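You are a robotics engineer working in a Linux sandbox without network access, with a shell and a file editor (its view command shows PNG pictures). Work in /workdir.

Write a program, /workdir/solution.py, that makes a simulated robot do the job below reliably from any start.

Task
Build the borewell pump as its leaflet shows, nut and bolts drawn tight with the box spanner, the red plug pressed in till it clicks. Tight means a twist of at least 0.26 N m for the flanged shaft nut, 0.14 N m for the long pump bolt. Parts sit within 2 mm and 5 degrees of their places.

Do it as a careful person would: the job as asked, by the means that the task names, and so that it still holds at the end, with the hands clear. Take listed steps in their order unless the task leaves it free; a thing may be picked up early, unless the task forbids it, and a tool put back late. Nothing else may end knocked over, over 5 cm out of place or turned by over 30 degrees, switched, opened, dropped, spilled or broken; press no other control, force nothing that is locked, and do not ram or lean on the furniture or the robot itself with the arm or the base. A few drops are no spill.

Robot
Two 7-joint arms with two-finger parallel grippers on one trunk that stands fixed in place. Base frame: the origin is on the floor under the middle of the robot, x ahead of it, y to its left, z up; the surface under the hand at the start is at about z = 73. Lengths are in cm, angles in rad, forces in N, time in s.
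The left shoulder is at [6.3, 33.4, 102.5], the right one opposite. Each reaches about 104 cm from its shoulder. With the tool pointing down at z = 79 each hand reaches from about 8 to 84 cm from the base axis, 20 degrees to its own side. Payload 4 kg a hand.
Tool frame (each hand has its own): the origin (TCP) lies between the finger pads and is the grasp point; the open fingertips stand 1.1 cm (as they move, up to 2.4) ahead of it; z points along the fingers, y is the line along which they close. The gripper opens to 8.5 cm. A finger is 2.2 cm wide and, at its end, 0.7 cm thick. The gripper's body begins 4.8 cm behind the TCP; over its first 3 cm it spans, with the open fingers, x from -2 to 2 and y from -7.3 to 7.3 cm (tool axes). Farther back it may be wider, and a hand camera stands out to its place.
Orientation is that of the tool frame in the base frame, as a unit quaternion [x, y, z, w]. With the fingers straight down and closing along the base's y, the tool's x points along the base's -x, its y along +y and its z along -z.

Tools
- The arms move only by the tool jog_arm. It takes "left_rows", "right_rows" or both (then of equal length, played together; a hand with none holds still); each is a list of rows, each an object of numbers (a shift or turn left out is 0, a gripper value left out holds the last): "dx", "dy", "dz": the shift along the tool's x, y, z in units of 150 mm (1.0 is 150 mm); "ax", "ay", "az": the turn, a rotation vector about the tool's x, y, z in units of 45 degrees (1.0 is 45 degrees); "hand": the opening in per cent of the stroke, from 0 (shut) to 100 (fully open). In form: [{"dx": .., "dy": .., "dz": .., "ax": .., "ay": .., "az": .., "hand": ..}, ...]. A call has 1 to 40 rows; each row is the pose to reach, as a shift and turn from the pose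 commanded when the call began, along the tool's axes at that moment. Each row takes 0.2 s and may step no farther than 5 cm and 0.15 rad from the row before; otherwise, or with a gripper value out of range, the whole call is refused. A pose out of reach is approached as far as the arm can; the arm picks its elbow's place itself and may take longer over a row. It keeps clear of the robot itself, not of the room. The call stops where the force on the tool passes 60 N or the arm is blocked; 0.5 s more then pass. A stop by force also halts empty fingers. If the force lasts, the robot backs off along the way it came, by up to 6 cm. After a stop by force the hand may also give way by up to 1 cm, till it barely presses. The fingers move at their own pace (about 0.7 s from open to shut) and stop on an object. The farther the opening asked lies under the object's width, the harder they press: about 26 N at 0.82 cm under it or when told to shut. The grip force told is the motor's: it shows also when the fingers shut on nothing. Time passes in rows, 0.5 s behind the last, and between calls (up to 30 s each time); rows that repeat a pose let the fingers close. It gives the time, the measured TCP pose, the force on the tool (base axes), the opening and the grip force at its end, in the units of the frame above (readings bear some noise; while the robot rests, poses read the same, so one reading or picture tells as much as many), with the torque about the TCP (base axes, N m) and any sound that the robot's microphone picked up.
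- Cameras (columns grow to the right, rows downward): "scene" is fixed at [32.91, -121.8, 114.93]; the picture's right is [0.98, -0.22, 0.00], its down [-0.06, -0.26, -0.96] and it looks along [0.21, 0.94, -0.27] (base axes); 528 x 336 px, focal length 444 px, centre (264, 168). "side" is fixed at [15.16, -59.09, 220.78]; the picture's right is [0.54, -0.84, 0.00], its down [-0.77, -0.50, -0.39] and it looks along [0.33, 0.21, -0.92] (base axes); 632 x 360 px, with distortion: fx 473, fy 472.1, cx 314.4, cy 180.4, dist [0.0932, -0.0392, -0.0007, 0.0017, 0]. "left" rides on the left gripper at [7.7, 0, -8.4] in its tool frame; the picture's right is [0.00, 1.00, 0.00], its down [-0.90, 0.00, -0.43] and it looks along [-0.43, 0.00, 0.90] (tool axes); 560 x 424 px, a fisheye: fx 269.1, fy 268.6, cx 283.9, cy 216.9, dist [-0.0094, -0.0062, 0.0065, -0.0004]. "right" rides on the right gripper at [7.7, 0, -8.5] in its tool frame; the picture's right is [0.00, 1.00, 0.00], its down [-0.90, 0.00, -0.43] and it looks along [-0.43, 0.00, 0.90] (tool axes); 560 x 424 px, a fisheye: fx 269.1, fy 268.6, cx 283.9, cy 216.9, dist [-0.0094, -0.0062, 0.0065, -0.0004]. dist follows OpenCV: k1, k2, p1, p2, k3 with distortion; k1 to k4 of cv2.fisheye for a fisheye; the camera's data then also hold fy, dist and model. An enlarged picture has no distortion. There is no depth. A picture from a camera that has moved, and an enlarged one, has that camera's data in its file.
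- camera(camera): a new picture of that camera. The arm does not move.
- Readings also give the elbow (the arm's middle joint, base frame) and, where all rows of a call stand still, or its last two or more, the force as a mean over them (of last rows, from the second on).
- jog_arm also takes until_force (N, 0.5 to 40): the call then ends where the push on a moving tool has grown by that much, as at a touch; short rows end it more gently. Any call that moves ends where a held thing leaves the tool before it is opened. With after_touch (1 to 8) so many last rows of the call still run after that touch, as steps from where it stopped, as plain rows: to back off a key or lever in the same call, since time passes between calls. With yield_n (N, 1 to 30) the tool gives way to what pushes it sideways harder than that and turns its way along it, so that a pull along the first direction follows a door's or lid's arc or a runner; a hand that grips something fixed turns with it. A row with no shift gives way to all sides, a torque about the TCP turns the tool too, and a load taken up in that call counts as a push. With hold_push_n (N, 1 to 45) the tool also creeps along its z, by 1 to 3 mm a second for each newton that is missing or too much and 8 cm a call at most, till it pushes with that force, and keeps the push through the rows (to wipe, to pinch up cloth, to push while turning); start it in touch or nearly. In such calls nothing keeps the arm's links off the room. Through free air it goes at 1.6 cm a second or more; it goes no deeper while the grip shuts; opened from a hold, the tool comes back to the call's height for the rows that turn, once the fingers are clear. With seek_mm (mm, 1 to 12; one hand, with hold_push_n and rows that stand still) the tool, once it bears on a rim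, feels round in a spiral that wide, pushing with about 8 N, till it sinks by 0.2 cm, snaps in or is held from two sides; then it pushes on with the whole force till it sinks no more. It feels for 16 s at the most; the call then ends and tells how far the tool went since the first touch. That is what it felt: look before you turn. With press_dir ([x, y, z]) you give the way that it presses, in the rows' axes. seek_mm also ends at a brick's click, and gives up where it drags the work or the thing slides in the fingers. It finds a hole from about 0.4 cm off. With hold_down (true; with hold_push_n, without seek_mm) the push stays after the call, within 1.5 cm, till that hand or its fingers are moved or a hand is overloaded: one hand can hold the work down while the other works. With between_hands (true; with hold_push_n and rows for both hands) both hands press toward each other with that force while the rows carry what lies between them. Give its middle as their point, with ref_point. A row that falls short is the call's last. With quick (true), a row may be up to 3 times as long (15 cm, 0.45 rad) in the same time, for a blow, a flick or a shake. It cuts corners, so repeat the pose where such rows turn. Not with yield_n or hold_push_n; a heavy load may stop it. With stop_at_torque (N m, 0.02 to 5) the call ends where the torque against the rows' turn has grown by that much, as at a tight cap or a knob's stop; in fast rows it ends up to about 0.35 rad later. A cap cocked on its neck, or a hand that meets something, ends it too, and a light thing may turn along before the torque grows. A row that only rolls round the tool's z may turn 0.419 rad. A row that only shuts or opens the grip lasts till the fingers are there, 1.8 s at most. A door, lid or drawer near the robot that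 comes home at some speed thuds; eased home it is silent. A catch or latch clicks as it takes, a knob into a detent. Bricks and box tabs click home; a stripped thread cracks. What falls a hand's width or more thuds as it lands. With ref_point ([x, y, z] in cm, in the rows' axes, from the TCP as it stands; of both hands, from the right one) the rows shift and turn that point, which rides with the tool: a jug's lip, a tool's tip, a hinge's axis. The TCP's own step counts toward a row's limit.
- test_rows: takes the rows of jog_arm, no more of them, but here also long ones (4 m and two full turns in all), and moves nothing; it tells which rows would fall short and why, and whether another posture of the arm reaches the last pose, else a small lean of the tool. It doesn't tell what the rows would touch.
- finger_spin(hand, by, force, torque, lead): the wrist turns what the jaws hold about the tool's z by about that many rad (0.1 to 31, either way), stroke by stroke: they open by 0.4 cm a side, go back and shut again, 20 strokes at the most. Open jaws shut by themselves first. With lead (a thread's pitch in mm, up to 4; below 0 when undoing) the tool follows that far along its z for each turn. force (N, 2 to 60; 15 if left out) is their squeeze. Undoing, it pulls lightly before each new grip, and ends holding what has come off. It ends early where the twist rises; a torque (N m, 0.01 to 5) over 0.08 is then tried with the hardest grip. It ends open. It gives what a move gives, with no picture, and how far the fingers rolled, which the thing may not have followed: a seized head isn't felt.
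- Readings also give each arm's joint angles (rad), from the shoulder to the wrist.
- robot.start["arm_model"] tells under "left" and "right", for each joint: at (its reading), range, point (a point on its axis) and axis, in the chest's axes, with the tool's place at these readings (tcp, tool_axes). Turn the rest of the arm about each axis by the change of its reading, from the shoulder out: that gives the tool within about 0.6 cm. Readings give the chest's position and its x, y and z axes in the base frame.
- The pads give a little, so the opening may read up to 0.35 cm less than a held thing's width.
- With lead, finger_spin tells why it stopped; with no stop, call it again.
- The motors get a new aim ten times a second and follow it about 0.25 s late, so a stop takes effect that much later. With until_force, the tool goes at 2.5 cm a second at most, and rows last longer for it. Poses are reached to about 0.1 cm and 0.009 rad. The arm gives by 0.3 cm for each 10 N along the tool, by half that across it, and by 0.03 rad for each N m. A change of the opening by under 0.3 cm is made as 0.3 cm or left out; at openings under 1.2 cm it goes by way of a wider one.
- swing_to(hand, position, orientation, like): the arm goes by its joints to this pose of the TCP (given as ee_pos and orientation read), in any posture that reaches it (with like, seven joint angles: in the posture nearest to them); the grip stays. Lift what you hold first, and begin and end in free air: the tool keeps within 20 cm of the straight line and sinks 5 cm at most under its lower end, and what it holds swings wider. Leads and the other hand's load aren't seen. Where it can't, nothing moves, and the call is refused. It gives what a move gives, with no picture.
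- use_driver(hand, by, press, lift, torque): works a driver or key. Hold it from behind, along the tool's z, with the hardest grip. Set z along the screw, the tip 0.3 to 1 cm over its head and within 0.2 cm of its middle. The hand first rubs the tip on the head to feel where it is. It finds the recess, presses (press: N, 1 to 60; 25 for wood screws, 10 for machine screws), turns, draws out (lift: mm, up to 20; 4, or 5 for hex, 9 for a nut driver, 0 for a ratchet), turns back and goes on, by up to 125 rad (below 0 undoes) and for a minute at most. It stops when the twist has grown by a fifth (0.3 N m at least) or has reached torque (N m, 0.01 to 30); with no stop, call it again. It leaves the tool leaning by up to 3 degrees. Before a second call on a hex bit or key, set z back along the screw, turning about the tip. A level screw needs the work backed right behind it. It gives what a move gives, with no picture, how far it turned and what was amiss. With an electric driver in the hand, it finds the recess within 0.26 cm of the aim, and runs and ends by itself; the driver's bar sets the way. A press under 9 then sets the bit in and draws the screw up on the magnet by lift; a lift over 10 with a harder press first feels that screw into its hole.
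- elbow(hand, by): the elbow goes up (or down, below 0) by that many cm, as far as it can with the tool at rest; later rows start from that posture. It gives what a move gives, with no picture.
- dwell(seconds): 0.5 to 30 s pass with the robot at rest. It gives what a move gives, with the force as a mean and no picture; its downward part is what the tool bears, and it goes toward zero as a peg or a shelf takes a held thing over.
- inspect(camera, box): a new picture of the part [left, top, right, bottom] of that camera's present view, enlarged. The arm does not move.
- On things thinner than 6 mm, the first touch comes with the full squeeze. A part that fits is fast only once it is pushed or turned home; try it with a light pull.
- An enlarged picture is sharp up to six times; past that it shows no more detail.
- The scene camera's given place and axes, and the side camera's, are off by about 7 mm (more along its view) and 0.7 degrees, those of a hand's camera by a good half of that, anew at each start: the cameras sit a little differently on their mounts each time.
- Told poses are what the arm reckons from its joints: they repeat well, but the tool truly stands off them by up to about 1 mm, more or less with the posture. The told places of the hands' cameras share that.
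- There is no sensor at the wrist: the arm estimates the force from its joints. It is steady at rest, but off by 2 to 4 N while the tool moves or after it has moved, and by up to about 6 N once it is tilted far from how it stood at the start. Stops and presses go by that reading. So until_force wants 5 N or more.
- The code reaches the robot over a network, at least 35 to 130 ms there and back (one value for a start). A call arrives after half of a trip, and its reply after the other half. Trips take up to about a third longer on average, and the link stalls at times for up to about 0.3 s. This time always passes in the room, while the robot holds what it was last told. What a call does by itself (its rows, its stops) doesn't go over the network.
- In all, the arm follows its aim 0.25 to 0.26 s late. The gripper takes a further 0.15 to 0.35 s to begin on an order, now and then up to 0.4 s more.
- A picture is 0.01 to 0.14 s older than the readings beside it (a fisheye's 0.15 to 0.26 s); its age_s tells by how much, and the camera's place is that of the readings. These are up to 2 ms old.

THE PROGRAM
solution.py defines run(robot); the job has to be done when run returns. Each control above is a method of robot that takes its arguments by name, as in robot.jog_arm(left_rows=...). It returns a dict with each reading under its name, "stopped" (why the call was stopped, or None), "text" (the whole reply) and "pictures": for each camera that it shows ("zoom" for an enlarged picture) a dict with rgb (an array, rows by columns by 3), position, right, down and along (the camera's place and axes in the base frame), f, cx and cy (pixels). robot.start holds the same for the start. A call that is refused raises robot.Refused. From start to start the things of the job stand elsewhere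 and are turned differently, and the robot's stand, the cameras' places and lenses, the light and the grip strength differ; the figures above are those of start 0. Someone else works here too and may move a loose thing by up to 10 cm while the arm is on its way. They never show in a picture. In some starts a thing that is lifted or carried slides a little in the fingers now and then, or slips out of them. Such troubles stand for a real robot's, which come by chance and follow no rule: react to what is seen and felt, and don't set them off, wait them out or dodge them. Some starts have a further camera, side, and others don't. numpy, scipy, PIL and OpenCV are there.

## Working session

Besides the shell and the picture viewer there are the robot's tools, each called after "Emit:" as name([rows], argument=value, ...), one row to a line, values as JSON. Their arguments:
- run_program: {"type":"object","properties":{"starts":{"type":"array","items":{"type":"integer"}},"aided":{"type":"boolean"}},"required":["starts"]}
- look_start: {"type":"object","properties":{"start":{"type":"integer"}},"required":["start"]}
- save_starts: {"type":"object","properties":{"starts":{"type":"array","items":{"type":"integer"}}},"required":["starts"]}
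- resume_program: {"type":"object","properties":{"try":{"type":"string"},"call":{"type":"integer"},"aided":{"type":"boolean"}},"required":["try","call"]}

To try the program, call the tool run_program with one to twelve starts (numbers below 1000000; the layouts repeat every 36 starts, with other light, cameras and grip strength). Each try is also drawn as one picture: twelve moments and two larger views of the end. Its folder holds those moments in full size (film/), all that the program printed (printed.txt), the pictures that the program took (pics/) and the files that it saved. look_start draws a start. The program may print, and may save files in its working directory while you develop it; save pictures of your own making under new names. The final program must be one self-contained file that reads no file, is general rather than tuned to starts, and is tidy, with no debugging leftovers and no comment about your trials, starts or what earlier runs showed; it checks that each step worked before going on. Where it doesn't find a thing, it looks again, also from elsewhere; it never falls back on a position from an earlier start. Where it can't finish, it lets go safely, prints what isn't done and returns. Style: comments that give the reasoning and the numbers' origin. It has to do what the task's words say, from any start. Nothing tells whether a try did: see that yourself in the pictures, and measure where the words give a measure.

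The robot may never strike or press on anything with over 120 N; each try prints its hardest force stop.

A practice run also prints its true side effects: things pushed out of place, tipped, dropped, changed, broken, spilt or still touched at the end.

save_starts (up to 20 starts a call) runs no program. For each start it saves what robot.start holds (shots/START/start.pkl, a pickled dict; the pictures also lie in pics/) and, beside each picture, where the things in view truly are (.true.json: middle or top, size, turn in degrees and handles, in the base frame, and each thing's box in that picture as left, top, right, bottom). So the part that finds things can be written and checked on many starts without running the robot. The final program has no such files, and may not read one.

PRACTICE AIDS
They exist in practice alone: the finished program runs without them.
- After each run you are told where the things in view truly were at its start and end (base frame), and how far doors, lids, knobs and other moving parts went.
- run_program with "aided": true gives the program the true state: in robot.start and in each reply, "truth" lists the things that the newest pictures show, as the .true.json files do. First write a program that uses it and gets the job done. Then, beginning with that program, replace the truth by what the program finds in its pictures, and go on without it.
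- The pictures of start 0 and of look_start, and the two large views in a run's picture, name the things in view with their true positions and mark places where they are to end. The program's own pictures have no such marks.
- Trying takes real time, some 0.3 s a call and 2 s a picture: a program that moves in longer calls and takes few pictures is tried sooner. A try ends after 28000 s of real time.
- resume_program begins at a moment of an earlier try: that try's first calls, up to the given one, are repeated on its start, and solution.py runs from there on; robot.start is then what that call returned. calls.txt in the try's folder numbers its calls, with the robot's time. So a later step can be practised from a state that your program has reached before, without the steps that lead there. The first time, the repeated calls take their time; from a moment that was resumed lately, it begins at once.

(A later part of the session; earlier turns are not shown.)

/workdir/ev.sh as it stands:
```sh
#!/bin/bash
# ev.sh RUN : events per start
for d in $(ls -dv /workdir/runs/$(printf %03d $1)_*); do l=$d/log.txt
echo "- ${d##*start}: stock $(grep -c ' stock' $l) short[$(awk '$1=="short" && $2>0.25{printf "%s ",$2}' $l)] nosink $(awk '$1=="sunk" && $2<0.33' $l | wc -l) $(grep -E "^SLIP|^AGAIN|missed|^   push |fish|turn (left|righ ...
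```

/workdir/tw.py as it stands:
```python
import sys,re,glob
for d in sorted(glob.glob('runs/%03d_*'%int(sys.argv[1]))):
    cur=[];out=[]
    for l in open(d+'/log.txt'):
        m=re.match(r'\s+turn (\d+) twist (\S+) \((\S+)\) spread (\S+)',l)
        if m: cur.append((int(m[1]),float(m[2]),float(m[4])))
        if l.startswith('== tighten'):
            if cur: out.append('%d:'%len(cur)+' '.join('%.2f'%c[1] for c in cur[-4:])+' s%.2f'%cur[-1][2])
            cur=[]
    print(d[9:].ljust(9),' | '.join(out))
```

Emit:
run_program(starts=[101,137,125,126,127,128,129,130,131,132])

```text
start 101: the program ran to its end; ended at 1689 s after 656 calls; force stops 0; side effects: none; picture: runs/080_start101/film.png
truly, at the start (base frame, cm): fibre thrust washer middle [63.7, -3.8, 74.7], turned -90.0 degrees; black stage impeller middle [33.8, -32.5, 74.0], turned -146.0 degrees; cream diffuser bowl middle [39.8, -19.3, 74.2], turned -14.0 degrees; black stage impeller middle [71.5, -15.9, 74.0], turned 149.0 degrees; cream diffuser bowl middle [59.3, -64.9, 74.2], turned 70.0 degrees; black stage impeller middle [62.5, 10.4, 74.0], turned -158.0 degrees; cream diffuser bowl middle [48.3, -30.5, 74.2], turned 30.0 degrees; black stage impeller middle [39.9, -3.7, 74.0], turned -54.0 degrees; cream diffuser bowl middle [37.4, -65.6, 74.2], turned -23.0 degrees; bronze shaft sleeve middle [51.4, 15.9, 73.6], turned 117.0 degrees; grey valve body middle [69.0, -26.4, 74.9], turned -14.0 degrees; blue valve poppet middle [32.0, -16.7, 74.3], turned 121.0 degrees; brass discharge head middle [61.8, -49.3, 75.1], turned -69.0 degrees; flanged shaft nut middle [63.7, -8.5, 74.7], turned -90.0 degrees; long pump bolt middle [71.8, 4.5, 81.7], turned -90.0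 degrees; long pump bolt middle [72.2, 0.4, 81.7], turned -90.0 degrees
truly, at the end (base frame, cm): fibre thrust washer middle [57.5, -25.0, 77.4], turned -80.0 degrees; black stage impeller middle [57.5, -25.0, 78.6], turned -152.0 degrees; cream diffuser bowl middle [57.5, -25.0, 78.8], turned -29.0 degrees; black stage impeller middle [57.5, -25.0, 82.6], turned 148.0 degrees; cream diffuser bowl middle [57.5, -25.0, 84.8], turned 111.0 degrees; black stage impeller middle [57.5, -25.0, 84.6], turned -155.0 degrees; cream diffuser bowl middle [57.5, -25.0, 80.8], turned 75.0 degrees; black stage impeller middle [57.5, -25.0, 80.6], turned -91.0 degrees; cream diffuser bowl middle [57.5, -25.0, 82.8], turned 32.0 degrees; bronze shaft sleeve middle [57.5, -25.0, 86.2], turned 71.0 degrees; grey valve body middle [57.4, -25.0, 87.5], turned -8.0 degrees; blue valve poppet middle [57.4, -25.0, 89.6], turned 86.0 degrees; brass discharge head middle [57.5, -25.0, 91.1], turned -90.0 degrees; flanged shaft nut middle [57.5, -25.0, 87.3], turned -135.0 degrees; long pump bolt middle [57.5, -29.0, 84.2], turned 157.0 degrees; long pump bolt middle [57.5, -21.0, 84.2], turned 128.0 degrees
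The pump is built.

start 137: the program ran to its end; ended at 1705 s after 648 calls; force stops 0; side effects: none; picture: runs/080_start137/film.png
truly, at the start (base frame, cm): fibre thrust washer middle [63.7, -3.8, 74.7], turned -90.0 degrees; black stage impeller middle [33.8, -32.4, 74.0], turned -145.0 degrees; cream diffuser bowl middle [39.8, -19.3, 74.2], turned -14.0 degrees; black stage impeller middle [71.5, -15.9, 74.0], turned 149.0 degrees; cream diffuser bowl middle [59.3, -64.9, 74.2], turned 70.0 degrees; black stage impeller middle [62.5, 10.5, 74.0], turned -158.0 degrees; cream diffuser bowl middle [48.3, -30.5, 74.2], turned 30.0 degrees; black stage impeller middle [39.9, -3.7, 74.0], turned -54.0 degrees; cream diffuser bowl middle [37.4, -65.5, 74.2], turned -23.0 degrees; bronze shaft sleeve middle [51.4, 16.0, 73.6], turned 117.0 degrees; grey valve body middle [69.0, -26.4, 74.9], turned -14.0 degrees; blue valve poppet middle [32.0, -16.7, 74.3], turned 121.0 degrees; brass discharge head middle [61.9, -49.3, 75.1], turned -69.0 degrees; flanged shaft nut middle [63.7, -8.5, 74.7], turned -90.0 degrees; long pump bolt middle [71.8, 4.5, 81.7], turned -90.0 degrees; long pump bolt middle [72.2, 0.4, 81.7], turned -90.0 degrees
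truly, at the end (base frame, cm): fibre thrust washer middle [57.5, -25.0, 77.4], turned -80.0 degrees; black stage impeller middle [57.5, -25.0, 78.6], turned -150.0 degrees; cream diffuser bowl middle [57.5, -25.0, 78.8], turned -59.0 degrees; black stage impeller middle [57.5, -25.0, 82.6], turned 149.0 degrees; cream diffuser bowl middle [57.5, -25.0, 84.8], turned 110.0 degrees; black stage impeller middle [57.5, -25.0, 84.6], turned -152.0 degrees; cream diffuser bowl middle [57.5, -25.0, 80.8], turned 75.0 degrees; black stage impeller middle [57.5, -25.0, 80.6], turned -91.0 degrees; cream diffuser bowl middle [57.5, -25.0, 82.8], turned 33.0 degrees; bronze shaft sleeve middle [57.5, -25.0, 86.2], turned 73.0 degrees; grey valve body middle [57.5, -25.0, 87.5], turned -8.0 degrees; blue valve poppet middle [57.4, -24.9, 89.6], turned 97.0 degrees; brass discharge head middle [57.5, -25.0, 91.1], turned -90.0 degrees; flanged shaft nut middle [57.5, -25.0, 87.3], turned -116.0 degrees; long pump bolt middle [57.5, -29.0, 84.2], turned 173.0 degrees; long pump bolt middle [57.5, -21.0, 84.2], turned 149.0 degrees
The pump is built.

start 125: the program ran to its end; ended at 1652 s after 630 calls; force stops 0; side effects: none; picture: runs/080_start125/film.png
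truly, at the start (base frame, cm): fibre thrust washer middle [63.7, -3.8, 74.7], turned -90.0 degrees; black stage impeller middle [48.9, -7.8, 74.0], turned -158.0 degrees; cream diffuser bowl middle [36.4, -21.8, 74.2], turned 173.0 degrees; black stage impeller middle [38.3, -4.0, 74.0], turned 84.0 degrees; cream diffuser bowl middle [40.5, -52.3, 74.2], turned 7.0 degrees; black stage impeller middle [55.0, 7.2, 74.0], turned -98.0 degrees; cream diffuser bowl middle [67.0, -29.8, 74.2], turned -72.0 degrees; black stage impeller middle [66.5, -20.5, 74.0], turned -39.0 degrees; cream diffuser bowl middle [45.2, -23.2, 74.2], turned 33.0 degrees; bronze shaft sleeve middle [66.2, 11.1, 73.6], turned -147.0 degrees; grey valve body middle [52.8, -46.9, 74.9], turned -127.0 degrees; blue valve poppet middle [47.2, 14.3, 74.3], turned -144.0 degrees; brass discharge head middle [47.4, -35.0, 75.1], turned 14.0 degrees; flanged shaft nut middle [63.7, -8.5, 74.7], turned -90.0 degrees; long pump bolt middle [71.8, 4.5, 81.7], turned -90.0 degrees; long pump bolt middle [72.2, 0.4, 81.7], turned -90.0 degrees
truly, at the end (base frame, cm): fibre thrust washer middle [57.5, -25.0, 77.4], turned -82.0 degrees; black stage impeller middle [57.5, -25.0, 80.6], turned -151.0 degrees; cream diffuser bowl middle [57.5, -25.0, 78.8], turned 163.0 degrees; black stage impeller middle [57.5, -25.0, 78.6], turned 29.0 degrees; cream diffuser bowl middle [57.5, -25.0, 80.8], turned 41.0 degrees; black stage impeller middle [57.5, -25.0, 84.6], turned -155.0 degrees; cream diffuser bowl middle [57.5, -25.0, 84.8], turned -67.0 degrees; black stage impeller middle [57.5, -25.0, 82.6], turned -94.0 degrees; cream diffuser bowl middle [57.5, -25.0, 82.8], turned 28.0 degrees; bronze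 shaft sleeve middle [57.5, -25.0, 86.2], turned -105.0 degrees; grey valve body middle [57.4, -25.0, 87.5], turned -102.0 degrees; blue valve poppet middle [57.5, -24.9, 89.6], turned 176.0 degrees; brass discharge head middle [57.5, -25.0, 91.1], turned 90.0 degrees; flanged shaft nut middle [57.5, -25.0, 87.3], turned -116.0 degrees; long pump bolt middle [57.5, -29.0, 84.2], turned -157.0 degrees; long pump bolt middle [57.5, -21.0, 84.2], turned 167.0 degrees
The pump is built.

start 126: the program ran to its end; ended at 1817 s after 705 calls; force stops 0; side effects: none; picture: runs/080_start126/film.png
truly, at the start (base frame, cm): fibre thrust washer middle [63.7, -3.8, 74.7], turned -90.0 degrees; black stage impeller middle [59.4, -37.3, 74.0], turned 167.0 degrees; cream diffuser bowl middle [46.6, -30.7, 74.2], turned 31.0 degrees; black stage impeller middle [67.5, -22.4, 74.0], turned 122.0 degrees; cream diffuser bowl middle [46.5, -50.1, 74.2], turned 86.0 degrees; black stage impeller middle [54.0, -8.6, 74.0], turned 103.0 degrees; cream diffuser bowl middle [42.7, -20.3, 74.2], turned -64.0 degrees; black stage impeller middle [50.9, 2.1, 74.0], turned -164.0 degrees; cream diffuser bowl middle [64.5, -47.4, 74.2], turned -178.0 degrees; bronze shaft sleeve middle [71.6, -16.7, 73.6], turned -90.0 degrees; grey valve body middle [60.9, -60.5, 74.9], turned 108.0 degrees; blue valve poppet middle [30.7, -16.2, 74.3], turned 175.0 degrees; brass discharge head middle [77.3, -61.9, 75.1], turned 52.0 degrees; flanged shaft nut middle [63.7, -8.5, 74.7], turned -90.0 degrees; long pump bolt middle [71.8, 4.5, 81.7], turned -90.0 degrees; long pump bolt middle [72.2, 0.4, 81.7], turned -90.0 degrees
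truly, at the end (base frame, cm): fibre thrust washer middle [57.5, -25.0, 77.4], turned -80.0 degrees; black stage impeller middle [57.5, -25.0, 78.6], turned 150.0 degrees; cream diffuser bowl middle [57.5, -25.0, 80.8], turned 47.0 degrees; black stage impeller middle [57.5, -25.0, 84.6], turned 86.0 degrees; cream diffuser bowl middle [57.5, -25.0, 82.8], turned 106.0 degrees; black stage impeller middle [57.5, -25.0, 80.6], turned 88.0 degrees; cream diffuser bowl middle [57.5, -25.0, 78.8], turned -73.0 degrees; black stage impeller middle [57.5, -25.0, 82.6], turned 148.0 degrees; cream diffuser bowl middle [57.5, -25.0, 84.8], turned -158.0 degrees; bronze shaft sleeve middle [57.5, -25.0, 86.2], turned -106.0 degrees; grey valve body middle [57.5, -25.0, 87.5], turned 143.0 degrees; blue valve poppet middle [57.5, -25.0, 89.6], turned 141.0 degrees; brass discharge head middle [57.5, -25.0, 91.1], turned 90.0 degrees; flanged shaft nut middle [57.5, -25.0, 87.3], turned -132.0 degrees; long pump bolt middle [57.5, -29.0, 84.2], turned 166.0 degrees; long pump bolt middle [57.5, -21.0, 84.2], turned 151.0 degrees
The pump is built.

start 127: the program ran to its end; ended at 1662 s after 659 calls; force stops 0; side effects: none; picture: runs/080_start127/film.png
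truly, at the start (base frame, cm): fibre thrust washer middle [63.7, -3.8, 74.7], turned -90.0 degrees; black stage impeller middle [37.9, -30.2, 74.0], turned 75.0 degrees; cream diffuser bowl middle [50.1, -34.8, 74.2], turned -153.0 degrees; black stage impeller middle [61.2, 7.6, 74.0], turned 66.0 degrees; cream diffuser bowl middle [37.0, -56.1, 74.2], turned -100.0 degrees; black stage impeller middle [56.1, -12.1, 74.0], turned -91.0 degrees; cream diffuser bowl middle [68.2, -25.9, 74.2], turned 158.0 degrees; black stage impeller middle [69.8, -17.2, 74.0], turned 164.0 degrees; cream diffuser bowl middle [58.2, -45.5, 74.2], turned 60.0 degrees; bronze shaft sleeve middle [45.0, -7.3, 73.6], turned 32.0 degrees; grey valve body middle [68.8, -35.8, 74.9], turned -98.0 degrees; blue valve poppet middle [44.3, -16.4, 74.3], turned -80.0 degrees; brass discharge head middle [73.4, -56.4, 75.1], turned 6.0 degrees; flanged shaft nut middle [63.7, -8.5, 74.7], turned -90.0 degrees; long pump bolt middle [71.8, 4.5, 81.7], turned -90.0 degrees; long pump bolt middle [72.2, 0.4, 81.7], turned -90.0 degrees
truly, at the end (base frame, cm): fibre thrust washer middle [57.5, -25.0, 77.4], turned -78.0 degrees; black stage impeller middle [57.5, -25.0, 78.6], turned 91.0 degrees; cream diffuser bowl middle [57.5, -25.0, 80.8], turned -142.0 degrees; black stage impeller middle [57.5, -25.0, 84.6], turned 27.0 degrees; cream diffuser bowl middle [57.5, -25.0, 78.8], turned -55.0 degrees; black stage impeller middle [57.5, -25.0, 80.6], turned -90.0 degrees; cream diffuser bowl middle [57.5, -25.0, 84.8], turned 129.0 degrees; black stage impeller middle [57.5, -25.0, 82.6], turned 148.0 degrees; cream diffuser bowl middle [57.5, -25.0, 82.8], turned 81.0 degrees; bronze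 shaft sleeve middle [57.5, -25.0, 86.2], turned 5.0 degrees; grey valve body middle [57.5, -25.0, 87.5], turned -88.0 degrees; blue valve poppet middle [57.5, -25.0, 89.6], turned -95.0 degrees; brass discharge head middle [57.5, -25.0, 91.1], turned 90.0 degrees; flanged shaft nut middle [57.5, -25.0, 87.3], turned -116.0 degrees; long pump bolt middle [57.5, -29.0, 84.2], turned -129.0 degrees; long pump bolt middle [57.5, -21.0, 84.2], turned 147.0 degrees
The pump is built.

start 128: the program ran to its end; ended at 1932 s after 765 calls; force stops 0; side effects: none; picture: runs/080_start128/film.png
truly, at the start (base frame, cm): fibre thrust washer middle [68.7, -8.8, 74.7], turned -90.0 degrees; black stage impeller middle [54.9, -7.0, 74.0], turned -160.0 degrees; cream diffuser bowl middle [55.6, -38.5, 74.2], turned -114.0 degrees; black stage impeller middle [43.2, -13.7, 74.0], turned 5.0 degrees; cream diffuser bowl middle [52.8, -19.9, 74.2], turned -154.0 degrees; black stage impeller middle [68.9, -19.0, 74.0], turned 168.0 degrees; cream diffuser bowl middle [45.4, -31.8, 74.2], turned -84.0 degrees; black stage impeller middle [77.1, -27.3, 74.0], turned 72.0 degrees; cream diffuser bowl middle [74.4, -53.3, 74.2], turned -159.0 degrees; bronze shaft sleeve middle [61.9, -10.0, 73.6], turned -122.0 degrees; grey valve body middle [65.9, -47.7, 74.9], turned 175.0 degrees; blue valve poppet middle [59.6, 6.9, 74.3], turned -107.0 degrees; brass discharge head middle [63.5, -62.9, 75.1], turned 77.0 degrees; flanged shaft nut middle [68.7, -13.5, 74.7], turned -90.0 degrees; long pump bolt middle [76.8, -0.5, 81.7], turned -90.0 degrees; long pump bolt middle [77.2, -4.6, 81.7], turned -90.0 degrees
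truly, at the end (base frame, cm): fibre thrust washer middle [62.5, -30.0, 77.4], turned -82.0 degrees; black stage impeller middle [62.5, -30.0, 80.6], turned -150.0 degrees; cream diffuser bowl middle [62.5, -30.0, 80.8], turned -103.0 degrees; black stage impeller middle [62.5, -30.0, 78.6], turned -29.0 degrees; cream diffuser bowl middle [62.5, -30.0, 82.8], turned -49.0 degrees; black stage impeller middle [62.5, -30.0, 84.6], turned 151.0 degrees; cream diffuser bowl middle [62.5, -30.0, 78.8], turned -83.0 degrees; black stage impeller middle [62.5, -30.0, 82.6], turned 90.0 degrees; cream diffuser bowl middle [62.5, -30.1, 84.8], turned -158.0 degrees; bronze shaft sleeve middle [62.5, -30.0, 86.2], turned -147.0 degrees; grey valve body middle [62.5, -30.0, 87.5], turned -170.0 degrees; blue valve poppet middle [62.5, -30.0, 89.6], turned -142.0 degrees; brass discharge head middle [62.5, -30.0, 91.1], turned 90.0 degrees; flanged shaft nut middle [62.5, -30.0, 87.3], turned -123.0 degrees; long pump bolt middle [62.5, -34.0, 84.2], turned -154.0 degrees; long pump bolt middle [62.5, -26.0, 84.2], turned 84.0 degrees
The pump is built.

start 129: the program ran to its end; ended at 1934 s after 737 calls; force stops 0; side effects: none; picture: runs/080_start129/film.png
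truly, at the start (base frame, cm): fibre thrust washer middle [63.7, -3.8, 74.7], turned -90.0 degrees; black stage impeller middle [45.8, -25.4, 74.0], turned 173.0 degrees; cream diffuser bowl middle [67.4, -33.4, 74.2], turned -92.0 degrees; black stage impeller middle [44.7, -12.6, 74.0], turned -80.0 degrees; cream diffuser bowl middle [54.9, -40.6, 74.2], turned 124.0 degrees; black stage impeller middle [80.7, 7.8, 74.0], turned 58.0 degrees; cream diffuser bowl middle [33.6, -26.2, 74.2], turned -28.0 degrees; black stage impeller middle [38.9, 5.3, 74.0], turned 147.0 degrees; cream diffuser bowl middle [34.8, -56.1, 74.2], turned -43.0 degrees; bronze shaft sleeve middle [43.8, 16.8, 73.6], turned 128.0 degrees; grey valve body middle [69.6, -20.7, 74.9], turned 125.0 degrees; blue valve poppet middle [55.2, -7.7, 74.3], turned -164.0 degrees; brass discharge head middle [65.2, -65.0, 75.1], turned 117.0 degrees; flanged shaft nut middle [63.7, -8.5, 74.7], turned -90.0 degrees; long pump bolt middle [71.8, 4.5, 81.7], turned -90.0 degrees; long pump bolt middle [72.2, 0.4, 81.7], turned -90.0 degrees
truly, at the end (base frame, cm): fibre thrust washer middle [57.5, -25.0, 77.4], turned -80.0 degrees; black stage impeller middle [57.5, -25.0, 78.6], turned 151.0 degrees; cream diffuser bowl middle [57.5, -25.0, 84.8], turned -63.0 degrees; black stage impeller middle [57.5, -25.0, 80.6], turned -90.0 degrees; cream diffuser bowl middle [57.5, -25.0, 82.8], turned 138.0 degrees; black stage impeller middle [57.5, -25.0, 84.6], turned -30.0 degrees; cream diffuser bowl middle [57.5, -25.0, 78.8], turned -43.0 degrees; black stage impeller middle [57.5, -25.0, 82.6], turned 89.0 degrees; cream diffuser bowl middle [57.5, -25.0, 80.8], turned 7.0 degrees; bronze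 shaft sleeve middle [57.5, -25.0, 86.2], turned 73.0 degrees; grey valve body middle [57.5, -25.0, 87.5], turned 131.0 degrees; blue valve poppet middle [57.6, -25.0, 89.6], turned 170.0 degrees; brass discharge head middle [57.5, -25.0, 91.1], turned 90.0 degrees; flanged shaft nut middle [57.5, -25.0, 87.3], turned -103.0 degrees; long pump bolt middle [57.5, -29.0, 84.2], turned -172.0 degrees; long pump bolt middle [57.5, -21.0, 84.2], turned 75.0 degrees
The pump is built.

start 130: the program ran to its end; ended at 1853 s after 687 calls; force stops 0; side effects: none; picture: runs/080_start130/film.png
truly, at the start (base frame, cm): fibre thrust washer middle [63.7, -3.8, 74.7], turned -90.0 degrees; black stage impeller middle [40.6, 10.0, 74.0], turned 174.0 degrees; cream diffuser bowl middle [67.3, -32.7, 74.2], turned 20.0 degrees; black stage impeller middle [82.4, 2.0, 74.0], turned -127.0 degrees; cream diffuser bowl middle [68.8, -61.8, 74.2], turned -8.0 degrees; black stage impeller middle [42.5, -3.4, 74.0], turned -100.0 degrees; cream diffuser bowl middle [36.0, -26.0, 74.2], turned 125.0 degrees; black stage impeller middle [49.5, -11.5, 74.0], turned 92.0 degrees; cream diffuser bowl middle [50.4, -33.7, 74.2], turned 46.0 degrees; bronze shaft sleeve middle [56.5, -11.0, 73.6], turned -8.0 degrees; grey valve body middle [64.9, -16.8, 74.9], turned 122.0 degrees; blue valve poppet middle [56.7, -3.2, 74.3], turned 22.0 degrees; brass discharge head middle [69.2, -45.0, 75.1], turned -24.0 degrees; flanged shaft nut middle [63.7, -8.5, 74.7], turned -90.0 degrees; long pump bolt middle [71.8, 4.5, 81.7], turned -90.0 degrees; long pump bolt middle [72.2, 0.4, 81.7], turned -90.0 degrees
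truly, at the end (base frame, cm): fibre thrust washer middle [57.5, -25.0, 77.4], turned -80.0 degrees; black stage impeller middle [57.5, -25.0, 82.6], turned 149.0 degrees; cream diffuser bowl middle [57.5, -25.0, 82.8], turned 50.0 degrees; black stage impeller middle [57.5, -25.0, 84.6], turned 145.0 degrees; cream diffuser bowl middle [57.4, -25.0, 84.8], turned 27.0 degrees; black stage impeller middle [57.5, -25.0, 78.6], turned -149.0 degrees; cream diffuser bowl middle [57.5, -25.0, 78.8], turned 109.0 degrees; black stage impeller middle [57.5, -25.0, 80.6], turned 90.0 degrees; cream diffuser bowl middle [57.5, -25.0, 80.8], turned 56.0 degrees; bronze shaft sleeve middle [57.5, -25.0, 86.2], turned 6.0 degrees; grey valve body middle [57.4, -25.0, 87.5], turned -93.0 degrees; blue valve poppet middle [57.4, -24.9, 89.6], turned 2.0 degrees; brass discharge head middle [57.5, -25.0, 91.1], turned -90.0 degrees; flanged shaft nut middle [57.5, -25.0, 87.3], turned -113.0 degrees; long pump bolt middle [57.5, -29.0, 84.2], turned 163.0 degrees; long pump bolt middle [57.5, -21.0, 84.2], turned 173.0 degrees
The pump is built.

start 131: the program ran to its end; ended at 1720 s after 958 calls; force stops 0; side effects: none; picture: runs/080_start131/film.png
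truly, at the start (base frame, cm): fibre thrust washer middle [63.7, -3.8, 74.7], turned -90.0 degrees; black stage impeller middle [55.0, -8.9, 74.0], turned 152.0 degrees; cream diffuser bowl middle [33.5, -29.8, 74.2], turned -78.0 degrees; black stage impeller middle [41.1, 2.5, 74.0], turned 174.0 degrees; cream diffuser bowl middle [55.5, -52.4, 74.2], turned -178.0 degrees; black stage impeller middle [87.3, 7.9, 74.0], turned 97.0 degrees; cream diffuser bowl middle [66.9, -45.9, 74.2], turned 46.0 degrees; black stage impeller middle [59.7, 7.3, 74.0], turned -126.0 degrees; cream diffuser bowl middle [55.7, -43.4, 74.2], turned 59.0 degrees; bronze shaft sleeve middle [81.7, -1.0, 73.6], turned -83.0 degrees; grey valve body middle [73.3, -21.7, 74.9], turned -169.0 degrees; blue valve poppet middle [65.1, -20.0, 74.3], turned -80.0 degrees; brass discharge head middle [43.9, -68.8, 75.1], turned 161.0 degrees; flanged shaft nut middle [63.7, -8.5, 74.7], turned -90.0 degrees; long pump bolt middle [71.8, 4.5, 81.7], turned -90.0 degrees; long pump bolt middle [72.2, 0.4, 81.7], turned -90.0 degrees
truly, at the end (base frame, cm): fibre thrust washer middle [57.5, -25.0, 77.4], turned -79.0 degrees; black stage impeller middle [57.5, -25.0, 80.6], turned 153.0 degrees; cream diffuser bowl middle [57.5, -25.0, 78.8], turned -97.0 degrees; black stage impeller middle [57.5, -25.0, 78.6], turned 153.0 degrees; cream diffuser bowl middle [57.5, -25.0, 82.8], turned -149.0 degrees; black stage impeller middle [57.5, -25.0, 84.6], turned 91.0 degrees; cream diffuser bowl middle [57.5, -25.1, 84.8], turned 66.0 degrees; black stage impeller middle [57.5, -25.0, 82.6], turned -149.0 degrees; cream diffuser bowl middle [57.6, -25.0, 80.8], turned 59.0 degrees; bronze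 shaft sleeve middle [98.3, 5.2, 74.0], turned -163.0 degrees; grey valve body middle [73.3, -21.7, 74.9], turned -169.0 degrees; blue valve poppet middle [65.1, -20.0, 74.3], turned -80.0 degrees; brass discharge head middle [43.9, -68.8, 75.1], turned 161.0 degrees; flanged shaft nut middle [63.7, -8.5, 74.7], turned -90.0 degrees; long pump bolt middle [71.8, 4.5, 81.7], turned -90.0 degrees; long pump bolt middle [72.2, 0.4, 81.7], turned -90.0 degrees
Stopped: the sleeve could not be found and taken. Not done: sleeve, shaft nut, tighten the nut, spanner back after the nut, valve body, poppet, discha

start 132: the program ran to its end; ended at 1793 s after 681 calls; force stops 0; side effects: none; picture: runs/080_start132/film.png
truly, at the start (base frame, cm): fibre thrust washer middle [63.7, -3.8, 74.7], turned -90.0 degrees; black stage impeller middle [41.7, -17.7, 74.0], turned -8.0 degrees; cream diffuser bowl middle [68.7, -32.9, 74.2], turned 130.0 degrees; black stage impeller middle [49.3, -32.4, 74.0], turned -139.0 degrees; cream diffuser bowl middle [41.4, -44.0, 74.2], turned 15.0 degrees; black stage impeller middle [52.0, 18.0, 74.0], turned -35.0 degrees; cream diffuser bowl middle [68.8, -19.9, 74.2], turned -148.0 degrees; black stage impeller middle [50.2, 5.1, 74.0], turned -17.0 degrees; cream diffuser bowl middle [49.0, -53.8, 74.2], turned 73.0 degrees; bronze shaft sleeve middle [41.3, -32.3, 73.6], turned 176.0 degrees; grey valve body middle [58.6, -34.6, 74.9], turned -138.0 degrees; blue valve poppet middle [50.9, -2.1, 74.3], turned 39.0 degrees; brass discharge head middle [58.6, -50.7, 75.1], turned -89.0 degrees; flanged shaft nut middle [63.7, -8.6, 74.7], turned -93.0 degrees; long pump bolt middle [71.8, 4.5, 81.7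], turned -90.0 degrees; long pump bolt middle [72.2, 0.4, 81.7], turned -90.0 degrees
truly, at the end (base frame, cm): fibre thrust washer middle [57.5, -25.0, 77.4], turned -79.0 degrees; black stage impeller middle [57.5, -25.0, 78.6], turned -30.0 degrees; cream diffuser bowl middle [57.5, -25.0, 82.8], turned 150.0 degrees; black stage impeller middle [57.5, -25.0, 80.6], turned -152.0 degrees; cream diffuser bowl middle [57.5, -25.0, 78.8], turned 40.0 degrees; black stage impeller middle [57.5, -25.0, 84.6], turned -94.0 degrees; cream diffuser bowl middle [57.5, -25.0, 84.8], turned -142.0 degrees; black stage impeller middle [57.5, -25.0, 82.6], turned -33.0 degrees; cream diffuser bowl middle [57.5, -25.0, 80.8], turned 135.0 degrees; bronze shaft sleeve middle [57.5, -25.0, 86.2], turned 175.0 degrees; grey valve body middle [57.5, -25.0, 87.5], turned -138.0 degrees; blue valve poppet middle [57.4, -25.0, 89.6], turned 14.0 degrees; brass discharge head middle [57.5, -25.0, 91.1], turned -90.0 degrees; flanged shaft nut middle [57.5, -25.0, 87.3], turned -121.0 degrees; long pump bolt middle [57.5, -29.0, 84.2], turned -178.0 degrees; long pump bolt middle [57.5, -21.0, 84.2], turned 164.0 degrees
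The pump is built.
```

```bash
cd /workdir && ./ev.sh 80; python3 tw.py 80; grep -n "== bowl 4" runs/080_start131/log.txt; awk '/== bowl 4/{f=1} f' runs/080_start131/log.txt | cut -c1-200 | head -90
```

```text
- 101: stock 1 short[] nosink 0 
- 125: stock 1 short[] nosink 0 
- 126: stock 2 short[] nosink 1  missed 2.37 ;
- 127: stock 1 short[] nosink 0 
- 128: stock 2 short[] nosink 0  missed 4.91 ;
- 129: stock 2 short[] nosink 0  turn left impeller 0 -> 0;SLIP valve body; missed 0.28 ;
- 130: stock 1 short[] nosink 0  turn left impeller 0 -> 0;
- 131: stock 22 short[] nosink 0  push left sleeve ; turn left sleeve 13 -> 1;SLIP sleeve;AGAIN t):;AGAIN t):;AGAIN t):;Stopped: the sleeve could not be found and taken. Not done: sleeve, shaft nut, tighten the nut, spanner back after the nut, valve body, poppet, discharge head, first bolt, second bolt, tighten the first bolt, tighten the second bolt, spanner back after the bolts, plug, press the plug.;
- 132: stock 2 short[] nosink 0 
- 137: stock 1 short[] nosink 0 
start101  13:1.13 -0.10 1.22 1.12 s0.06 | 13:0.78 0.68 0.91 1.04 s0.06 | 22:0.78 0.91 0.83 1.23 s0.06
start125  8:0.54 0.52 0.63 0.86 s0.16 | 8:0.59 0.67 0.74 1.02 s0.12 | 19:0.22 0.38 0.53 0.72 s0.08
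start126  11:0.60 0.70 0.87 0.93 s0.07 | 11:0.82 0.86 0.89 1.09 s0.07 | 21:0.55 0.84 0.74 0.86 s0.07
start127  8:0.58 0.69 0.75 0.99 s0.13 | 6:0.71 0.56 0.53 0.61 s0.07 | 37:0.28 0.41 0.61 0.94 s0.43
start128  10:0.04 0.56 0.68 0.81 s0.08 | 6:0.70 0.66 0.68 0.58 s0.08 | 34:0.43 0.42 0.44 0.90 s0.08
start129  6:0.31 0.68 0.61 0.88 s0.05 | 7:0.22 0.26 0.40 0.69 s0.05 | 25:0.42 0.33 0.45 0.57 s0.05
start130  7:0.35 0.34 0.62 0.69 s0.07 | 12:0.62 0.55 0.54 0.82 s0.07 | 18:-0.13 0.47 0.53 0.80 s0.07
start131  
start132  9:0.48 0.47 0.62 0.78 s0.06 | 7:0.41 0.40 0.38 0.49 s0.06 | 22:0.38 0.43 0.39 0.66 s0.06
start137  8:0.51 0.67 0.79 0.76 s0.05 | 9:0.54 0.52 0.80 0.76 s0.05 | 23:0.61 0.55 0.78 0.75 s0.05
91:== bowl 4 at call 266 t 520
== bowl 4 at call 266 t 520
   study sleeve 1:0.59:99 18:0.35:17 15:0.34:16 17:0.33:10 20:0.33:9
  #270,274 study sleeve 0.59 tilt 1 mid [81.65 -1.   73.53] low -0.11
   push left sleeve [81.653 -0.996 73.028] [2.565 7.048 0.   ] [ 0.161 -0.558 -0.814] False 7
   swung [-0.76  0.25 -0.04  1.69 -0.48  1.18  1.6 ] off 0.02
   plan sleeve cost 4.6 lean 35 turn 30
  #294 examine SLEEVE 0.23 d [ 0.43 -1.87  0.01  0.    0.    0.  ] sd [0.01 0.01 0.07 0.   0.   0.  ]
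   study sleeve 13:0.63:110 1:0.58:101 15:0.52:81 20:0.50:72 18:0.37:24
  #298,302 study sleeve 0.63 tilt 13 mid [84.89  3.71 72.95] low -0.87
   turn left sleeve tilt 13 -> 1 lean 26 -> 29 head -71 turn 90 at [53.621  3.52 ] drop 0.0
   swung [-0.78  0.25 -0.07  1.68 -0.46  1.17  1.58] off 0.01
  #311 t647 jog_arm {} | heard: thud stopped in row 8 (left hand): the held thing left the tool; the commanded pose is now the measured one F [0.6, -0.6, 0.4] T [0.27, -0.06, -0.06] w 8.53
SLIP the sleeve keeps slipping out of the fingers [ 46.115 -50.938 104.152]
   study sleeve 89:0.13:-45 62:0.14:-51 90:0.12:-53 88:0.10:-54 60:0.12:-55
  #319,323 study sleeve 0.13 tilt 89 mid [85.09  5.87 73.06] low -0.93
   wound [-1.1   0.75 -1.45  1.73  0.44  1.04  0.79]
   swung [-0.57  0.49 -0.08  1.26 -0.38  1.21  1.21] off 0.01
   stock [('valv', 73.4, -21.6), ('head', 44.0, -68.8), ('popp', 65.0, -20.0), ('plug', 68.0, -56.0)]
   stock [('valv', 73.4, -21.6), ('head', 44.2, -68.8), ('popp', 65.0, -20.0), ('plug', 68.0, -56.0)]
   study sleeve 89:0.12:-47 91:0.10:-52 61:0.12:-53 89:0.12:-54 60:0.11:-59
  #388,392 study sleeve 0.12 tilt 89 mid [84.98  5.48 73.28] low -0.70
   stock [('valv', 73.2, -21.6), ('head', 44.0, -68.8), ('popp', 65.0, -20.0), ('plug', 68.0, -56.0)]
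   stock [('valv', 73.4, -21.6), ('head', 44.0, -68.8), ('popp', 65.0, -20.0), ('plug', 68.0, -56.0)]
   study sleeve 89:0.14:-44 59:0.12:-55 91:0.12:-56 91:0.10:-59 61:0.11:-60
  #452,456 study sleeve 0.14 tilt 89 mid [85.04  5.62 73.13] low -0.86
   wound [-0.55  0.74 -1.38  1.8   0.43  0.95  0.82]
   swung [-0.57  0.49 -0.07  1.26 -0.39  1.21  1.2 ] off 0.01
   stock [('valv', 73.2, -21.6), ('head', 44.2, -68.8), ('popp', 65.0, -20.0), ('plug', 68.0, -56.0)]
   stock [('valv', 73.2, -21.6), ('head', 44.0, -68.8), ('popp', 65.0, -20.0), ('plug', 68.0, -56.0)]
   study sleeve 91:0.12:-48 92:0.10:-51 62:0.12:-55 60:0.12:-55 89:0.11:-57
  #521,525 study sleeve 0.12 tilt 91 mid [84.98  5.71 73.14] low -0.84
   stock [('valv', 73.4, -21.6), ('head', 44.0, -68.8), ('popp', 65.0, -20.0), ('plug', 68.0, -56.0)]
AGAIN t):
  File "solution.py", line 2259, in build
    steps[0][1]()
    ~~~~~~~~~~~^^
  File "solution.py", line 2238, in <lambda>
    ('sleeve', lambda: self.stack(SLEEVE, 12.6, 0.3)),
                       ~~~~~~~~~~^^^^^^^^^^^^^^^^^^^
  File "solution.py", line 2046, in stack
    over = self.bring(kind, place, LEANS)
  File "solution.py", line 2030, in bring
    self.fetch(kind, leans, above)
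    ~~~~~~~~~~^^^^^^^^^^^^^^^^^^^^
  File "solution.py", line 1914, in fetch
    raise Trouble(f'the {kind.name} could not be found and taken')
<run_path>.Trouble: the sleeve could not be found and taken
 the sleeve could not be found and taken [ 69.268 -25.226 100.02 ]
   stock [('valv', 73.4, -21.6), ('head', 44.0, -68.8), ('popp', 65.0, -20.0), ('plug', 68.0, -56.0)]
   stock [('valv', 73.2, -21.6), ('head', 44.0, -68.8), ('popp', 65.0, -20.0), ('plug', 68.0, -56.0)]
   stock [('valv', 73.4, -21.6), ('head', 44.0, -68.8), ('popp', 65.0, -20.0), ('plug', 68.0, -56.0)]
   stock [('valv', 73.4, -21.6), ('head', 44.2, -68.8), ('popp', 65.0, -20.0), ('plug', 68.0, -56.0)]
   stock [('valv', 73.2, -21.6), ('head', 44.0, -68.8), ('popp', 65.0, -20.0), ('plug', 68.0, -56.0)]
   stock [('valv', 73.4, -21.6), ('head', 43.8, -68.8), ('popp', 65.0, -20.0), ('plug', 68.0, -56.0)]
   stock [('valv', 73.2, -21.6), ('head', 44.0, -68.8), ('popp', 65.0, -20.0), ('plug', 68.0, -56.0)]
AGAIN t):
  File "solution.py", line 2259, in build
    steps[0][1]()
    ~~~~~~~~~~~^^
  File "solution.py", line 2238, in <lambda>
    ('sleeve', lambda: self.stack(SLEEVE, 12.6, 0.3)),
                       ~~~~~~~~~~^^^^^^^^^^^^^^^^^^^
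  File "solution.py", line 2046, in stack
    over = self.bring(kind, place, LEANS)
  File "solution.py", line 2030, in bring
    self.fetch(kind, leans, above)
    ~~~~~~~~~~^^^^^^^^^^^^^^^^^^^^
  File "solution.py", line 1914, in fetch
    raise Trouble(f'the {kind.name} could not be found and taken')
<run_path>.Trouble: the sleeve could not be found and taken
 the sleeve could not be found and taken [ 72.321 -40.829  97.097]
   stock [('valv', 73.2, -21.6), ('head', 44.0, -68.8), ('popp', 65.0, -20.0), ('plug', 68.0, -56.0)]
   stock [('valv', 73.4, -21.6), ('head', 44.0, -68.8), ('popp', 65.0, -20.0), ('plug', 68.0, -56.0)]
   stock [('valv', 73.2, -21.6), ('head', 44.0, -68.8), ('popp', 65.0, -20.0), ('plug', 68.0, -56.0)]
   wound [ 0.44  0.17  1.34  2.17 -0.67  1.13  2.14]
   swung [-0.57  0.49 -0.07  1.26 -0.39  1.22  1.24] off 0.01
   stock [('valv', 73.2, -21.6), ('head', 44.0, -68.8), ('popp', 65.0, -20.0), ('plug', 68.0, -56.0)]
   stock [('valv', 73.4, -21.6), ('head', 44.0, -68.8), ('popp', 65.0, -20.0), ('plug', 68.0, -56.0)]
   stock [('valv', 73.2, -21.6), ('head', 44.0, -68.6), ('popp', 65.0, -20.0), ('plug', 68.0, -56.0)]
   stock [('valv', 73.2, -21.6), ('head', 44.0, -68.8), ('popp', 65.0, -20.0), ('plug', 68.0, -56.0)]
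AGAIN t):
  File "solution.py", line 2259, in build
    steps[0][1]()
    ~~~~~~~~~~~^^
  File "solution.py", line 2238, in <lambda>
    ('sleeve', lambda: self.stack(SLEEVE, 12.6, 0.3)),
                       ~~~~~~~~~~^^^^^^^^^^^^^^^^^^^
  File "solution.py", line 2046, in stack
    over = self.bring(kind, place, LEANS)
  File "solution.py", line 2030, in bring
```

```bash
cd /workdir && cat ov.py | head -30; grep -nE "^ *(29[0-9]|30[0-9]|31[0-9])\b" runs/080_start131/calls.txt | cut -c1-200 | head -40; ls runs/080_start131 runs/080_start131/pics | head -30; cat src/h_picker.py
```

```text
import sys,glob,cv2,numpy as np
d=glob.glob('/workdir/runs/%03d_*%s'%(int(sys.argv[1].split('.')[0]),'start'+sys.argv[1].split('.')[1] if '.' in sys.argv[1] else ''))[0]
size=int(sys.argv[2]); ims=[]
import pickle,os
fs=sys.argv[3:] or [f[-8:-4] for f in sorted(glob.glob(d+'/o*.jpg'))]
for n in fs:
    raw=n.endswith('r'); n=int(n.rstrip('r')); f=d+'/o%04d.jpg'%n
    im=cv2.imread(f) if os.path.exists(f) and not raw else pickle.load(open(d+'/v%04d.pkl'%n,'rb'))['rgb'][...,::-1].copy()
    im=cv2.resize(im,(size,size*im.shape[0]//im.shape[1]),interpolation=cv2.INTER_AREA); im=cv2.copyMakeBorder(im,0,size-im.shape[0],0,0,0); cv2.putText(im,str(n),(3,14),0,.5,(0,255,255),1); ims.append(im)
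c=min(len(ims),max(1,1260//size)); ims+=[0*ims[0]]*(-len(ims)%c)
cv2.imwrite('/workdir/v/a.png',np.vstack([np.hstack(ims[i:i+c]) for i in range(0,len(ims),c)]))
290:290 596.1 s test_rows
291:291 606.3 s jog_arm
292:292 608.2 s jog_arm
293:293 609.3 s dwell
294:294 609.3 s inspect
295:295 610.2 s test_rows
296:296 613.3 s jog_arm
297:297 614.4 s dwell
298:298 614.5 s inspect
299:299 614.5 s test_rows
300:300 616.1 s jog_arm
301:301 617.2 s dwell
302:302 617.2 s inspect
303:303 621.4 s test_rows
304:304 629.2 s jog_arm
305:305 630.4 s swing_to
306:306 630.5 s test_rows
307:307 639.5 s jog_arm
308:308 642.5 s jog_arm
309:309 644.6 s jog_arm
310:310 644.7 s test_rows
311:311 646.7 s jog_arm
312:312 646.8 s test_rows
313:313 654.4 s jog_arm
314:314 655.4 s dwell
315:315 655.5 s camera
316:316 656.5 s test_rows
317:317 665.2 s jog_arm
318:318 666.3 s dwell
319:319 666.3 s inspect
runs/080_start131:
calls.txt
ck109.txt
ck130.txt
ck149.txt
ck169.txt
ck188.txt
ck208.txt
ck227.txt
ck247.txt
ck266.txt
ck7.txt
ck76.txt
f0080_WASHER.pkl
f0084_WASHER.pkl
f0088_WASHER.pkl
f0096_WASHER.pkl
f0096_pump.pkl
f0109_WASHER.pkl
f0109_pump.pkl
f0113_IMPELLER.pkl
f0121_IMPELLER.pkl
f0121_pump.pkl
f0130_IMPELLER.pkl
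f0130_pump.pkl
f0134_BOWL.pkl
f0142_BOWL.pkl
f0142_pump.pkl
f0149_BOWL.pkl
f0149_pump.pkl


# ---------------------------------------------------------------- taking hold of things

SIDEWAYS = np.arange(-45, 61, 5) * DEG  # The leans at which the hand clears the table.


def grasp_at(thing, heading, lean):
    """The tool pose whose pads take the thing, their lowest corners at its `floor` height."""
    R, floor = swing_onto(UP, thing.pose.R[:, 2]) @ hand_axes(heading, lean), thing.kind.floor
    back = np.clip(1.3 * math.sin(lean), -0.65, 0.65)  # Leaning pads hold more of a low wall near their lower edge.
    if thing.kind is WASHER and not thing.perched:  # Off its peg, only the pads' very ends get at it.
        floor, back = 0.15, 0.85 * np.sign(lean)
    point = thing.pose([0, 0, floor + (1.1 - abs(back)) * abs(math.sin(lean))])
    return Pose(point - R @ [-back, 0, fingertip(thing.kind.width)], R)


def next_tilts(thing):
    """One grasp tilts a thing by 100 degrees at the most, so one that is upside down goes by
    way of its side. The squat ones right themselves from 30 degrees."""
    return np.array([90] if thing.pose.tilt > 140 * DEG else [0] if thing.kind in LONG else [0, 15, 30]) * DEG


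class Picker(Arm):
    """An arm that picks things up, stands them upright and pushes them along."""

    def grasps(self, thing, leans, rise=0.0):
        """The clear grasps of an upright thing, each with its cost; the first leans are best."""
        kind, points, found = thing.kind, grasp_skin(thing.kind.width), []
        least = 0.15
        if kind is WASHER and not thing.perched:  # It may lie on the tray, which the fingertips then have to brush.
            leans, least = (0, 10, -10, 20, -20, 30), -0.1
        maps = [self.room.heights(least, -0.6, thing, brush=0.45 * (kind is BOLT)),
                *(self.room.heights(margin, -0.6, thing) for margin in (0.5, 1.0, 2.0))]
        if kind in (NUT, SPANNER):  # The pads go on two flats.
            headings = thing.pose.yaw + np.arange(0, 6.2, kind.period)
        else:
            headings = self.bearing(thing.pose.p) + np.arange(-160, 161, 10) * DEG
        for (rank, lean), heading in itertools.product(enumerate(leans), headings):
            grasp = grasp_at(thing, heading, lean * DEG).moved(rise * UP)
            cost = (self.awkward(grasp) + self.awkward(grasp.moved(HOVER * UP))) / 2 + 0.5 * rank
            if cost < math.inf:
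                tight = sum(self.room.shortfall(tops, self.body(grasp, points)) > 0 for tops in maps)
                if tight < len(maps):
                    found.append((cost + 0.4 * tight ** 2, grasp))
        return sorted(found, key=lambda way: way[0])

    def can_carry(self, thing, grasp, width, goal):
        """Whether there are ways to the grasp, and on from there with the thing."""
        return (self.route(grasp, goal, width, Thing(thing.kind, grasp.inv() @ thing.pose), thing)
                and self.route(self.berth, grasp.moved(HOVER * UP), width + GAPE, None, thing))

    def plan_grasp(self, thing, leans, target):
        """The best grasp from which the thing can be brought to the target, or None."""
        kind, plans = thing.kind, self.grasps(thing, leans)

        def delivery(grasp):
            return self.delivery(grasp.inv() @ thing.pose, target, kind.period)

        if kind is HEAD:  # Its lugs leave only two ways to set it down.
            plans.sort(key=lambda plan: plan[0] + self.awkward(delivery(plan[1])))
        for cost, grasp in plans[:20]:
            if self.can_carry(thing, grasp, kind.width, delivery(grasp)):
                print('   plan', kind.name, 'cost %.1f lean %.0f turn %.0f' % (cost, math.asin(grasp.R[2, 0]) / DEG, (self.heading(grasp) - self.bearing(grasp.p)) / DEG))  # DBG
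                return grasp
        return None

    def holds(self, thing, waists):
        """The clear grasps by which a thing can be moved, each with its width. They close level
        and square to its axis, so that leaning the hand tilts the thing by as much."""
        kind, axis = thing.kind, thing.pose.R[:, 2]
        if not thing.tipped:
            leans = (20, 10, 30, 0, 40, 45, 50, -15, -30, 55, -40)
            # Next to something low, such as a screw's head, the pads take it 3 mm higher up.
            grasps = self.grasps(thing, leans) or self.grasps(thing, leans, 0.3 * (kind is not WASHER))
            return [(grasp, kind.width) for _, grasp in grasps]
        maps, points = [self.room.heights(margin, 0, thing) for margin in (0.1, 0.6)], thing.pose(kind.points)
        headings = (math.atan2(axis[1], axis[0]) + np.array([0, math.pi]) if abs(axis[2]) < 0.98
                    else thing.pose.yaw + np.arange(0, 360, 15) * DEG)
        swept, found = np.vstack([points - down * UP for down in range(4)]), []
        for z, width in waists:
            waist, fingers = thing.pose([0, 0, z]), grasp_skin(width)
            for heading, lean, share in itertools.product(headings, SIDEWAYS, (1, 0.6)):
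                # The waist lies as far within the pads' edges as the ground allows.
                deep = share * min(1.1, (waist[2] - points[:, 2].min() - 0.1) / (math.cos(lean) + abs(math.sin(lean))))
                R = hand_axes(heading, lean)
                grasp = Pose(waist + R @ [(1.1 - deep) * np.clip(3 * lean, -1, 1), 0, deep - fingertip(width)], R)
                cost = self.awkward(grasp) + self.awkward(grasp.moved(HOVER * UP)) + 3 * (1 - share)
                if cost < math.inf and self.room.shortfall(maps[0], self.body(grasp, fingers)) <= 0:
                    x, y, z = grasp.inv()(swept).T  # No wider part of the thing may be in the fingers' way.
                    if not ((np.abs(x) < 1.2) & (np.abs(y) > width / 2 + 0.25) & (z < fingertip(width) + 0.1)).any():
                        tight = self.room.shortfall(maps[1], self.body(grasp, fingers)) > 0
                        found.append((cost + 5 * tight, grasp, width))
        return [way[1:] for way in sorted(found, key=lambda way: way[0])]

    def tiltings(self, thing, tilts):
        """The ways to bring a thing to one of these tilts: grasp, width and the hand's last lean."""
        # A bolt cannot be stood on the table; it has to come upright in a grip that it can be fitted with.
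        for_good = thing.kind is BOLT and 0 in tilts
        holds = self.holds(thing, thing.kind.waists[:1 if for_good else None])
        for tilt in tilts:
            ways = []
            for (grasp, width), sign in itertools.product(holds, (1, -1) if tilt else (1,)):
                out, axis = np.cross(UP, grasp.R[:, 1]), thing.pose.R[:, 2]
                lean = math.asin(grasp.R[2, 0])
                last = lean + wrap(math.atan2(axis @ out, axis[2]) - sign * tilt)
                if SIDEWAYS[0] <= last <= (-20 * DEG if for_good else SIDEWAYS[-1]):
                    # The best grasps come first, but so do leans well within their range.
                    cost = thing.tipped * max(abs(lean - 0.15), abs(last - 0.15)) + 0.01 * len(ways)
                    if thing.kind is SPANNER:  # It topples if the hand cannot take it right down to the table.
                        height = hand_axes(0, last)[2]
                        cost += 2 * max(height @ grasp.inv()(thing.pose.p) - (grasp_skin(width) @ height).min(), 0)
                    ways.append((cost + 0.05 * self.awkward(grasp), grasp, width, last))
            yield from (way[1:] for way in sorted(ways, key=lambda way: way[0])[:12])

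    def plan_turn(self, thing, spots):
        """A grasp, its width and the tool pose that sets the thing down on one of these spots:
        upright, or else so that the next grasp gets it on. None if there is no such way."""
        room, kind = self.room, thing.kind
        tops = room.heights(1.5, 0, thing)
        as_it_is = kind.rests[0] * DEG if kind in LONG else thing.pose.tilt
        for grasp, width, lean in self.tiltings(thing, [as_it_is] if kind is BOLT else [*next_tilts(thing), as_it_is]):
            load, fingers, ends = Thing(kind, grasp.inv() @ thing.pose), grasp_skin(width), 0
            for spot, turn in itertools.product(spots, (90, 60, 120, -90, 30, 0)):
                R = hand_axes(self.bearing(spot) + turn * DEG * self.inward, lean)
                laid = Thing(kind, kind.resting(spot + 0.05 * UP, R @ load.pose.R))
                place = laid.pose @ load.pose.inv()
                place = place.moved(max(room.table + 0.15 - place(fingers)[:, 2].min(), 0) * UP)
                if (ends < 3 and self.awkward(place) < 4
                        and room.shortfall(tops, np.vstack([self.body(place, fingers), laid.hull + UP])) <= 0
                        and (not laid.tipped or any(self.tiltings(laid, next_tilts(laid))))):
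                    if self.can_carry(thing, grasp, width, place):
                        print('   turn', self.side, kind.name, 'tilt %.0f -> %.0f' % (thing.pose.tilt / DEG, laid.pose.tilt / DEG), 'lean %.0f -> %.0f' % (math.asin(grasp.R[2, 0]) / DEG, lean / DEG), 'head %.0f' % (self.heading(grasp) / DEG), 'turn', turn, 'at', spot[:2], 'drop %.1f' % ((place @ load.pose).p[2] - laid.pose.p[2]))  # DBG
                        return grasp, width, place
                    ends += 1  # After three places in vain, it is the grasp that leaves no way.
        return None

    def take(self, thing, grasp, width):
        """Goes down to the grasp and shuts the jaws; False if they do not close on the thing."""
        kind = thing.kind
        self.travel(grasp.moved(HOVER * UP), width + GAPE)
        self.move(grasp, 0.5, until_force=10)
        there = math.dist(self.pose.p, grasp.p) < 0.3
        if there and kind in (WASHER, BOLT) and not thing.perched:
            self.shift(-0.7 * UP, 0.1, until_force=6)  # These are so low that the fingertips have to touch the ground.
        # An opening 0.9 cm under the width gives the full squeeze.
        if there and abs(self.grip(max(width - 0.9, 0)) - width) < 0.3:
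            pose = self.pose.inv() @ thing.pose
            self.load = Thing(kind, pose.moved(-pose([0, 0, kind.floor]) * [0, 1, 0]))  # The jaws centre it.
            self.taken, self.held = thing, self.width
            self.room.things.remove(thing)
            return True
        print('   missed', self.width, self.pose.beyond(grasp)[:3])  # DBG
        self.shunned.append(grasp)
        thing.misses += 1
        self.grip(width + GAPE)
        self.shift(HOVER * UP)
        return False

    def set_down(self, place):
        """Stands the load on the table, with the tool at this pose."""
        self.travel(place.moved(2.5 * UP))
        self.ease(place, until_force=8)
        thing = self.let_go(self.pose @ self.load.pose, loose=True)
        thing.begun, thing.perched = True, thing.kind is SPANNER and not thing.tipped
        self.move(self.pose @ Pose(-HOVER * UP), 1.0)  # Straight back, nothing of it is in the fingers' way.

    def turn(self, thing, grasp, width, place):
        if self.take(thing, grasp, width):
            self.set_down(place)

    def can_push(self, start, goal, tops):
        """Whether the shut hand has room and reach for this straight push, and for the ways to and from it."""
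        if not all((self.bend(pose) or 0) > 0.3 and abs(self.heading(pose) - self.bearing(pose.p)) < 150 * DEG
                   for pose in (start, goal)):
            return False
        way = [start] + self.glide(start, goal, 1.5)
        return (all(self.room.shortfall(tops, self.body(pose, FIST)) <= 0 for pose in way)
                and self.route(self.berth, start.moved(HOVER * UP), 0, None) and self.route(goal, self.berth, 0, None))

    def push(self, thing, start, shift):
        self.travel(start.moved(HOVER * UP), 0)
        self.move(start, 0.5, until_force=10)
        if math.dist(self.pose.p, start.p) > 0.5:  # The fingers have come down on something.
            self.shunned.append(start)
            thing.misses += 1
            self.shift(3 * UP)
            return
        self.shift(shift, 0.5, until_force=15)
        thing.pose = thing.pose.moved((self.pose.p - start.p - RUN_UP * unit(shift)) * [1, 1, 0])
        thing.begun = True

    def retire(self):
        """Puts back whatever the hand still holds, and goes out of the way."""
        if self.load:
            self.set_down(self.taken.pose @ self.load.pose.inv())
        self.travel(self.berth)
```

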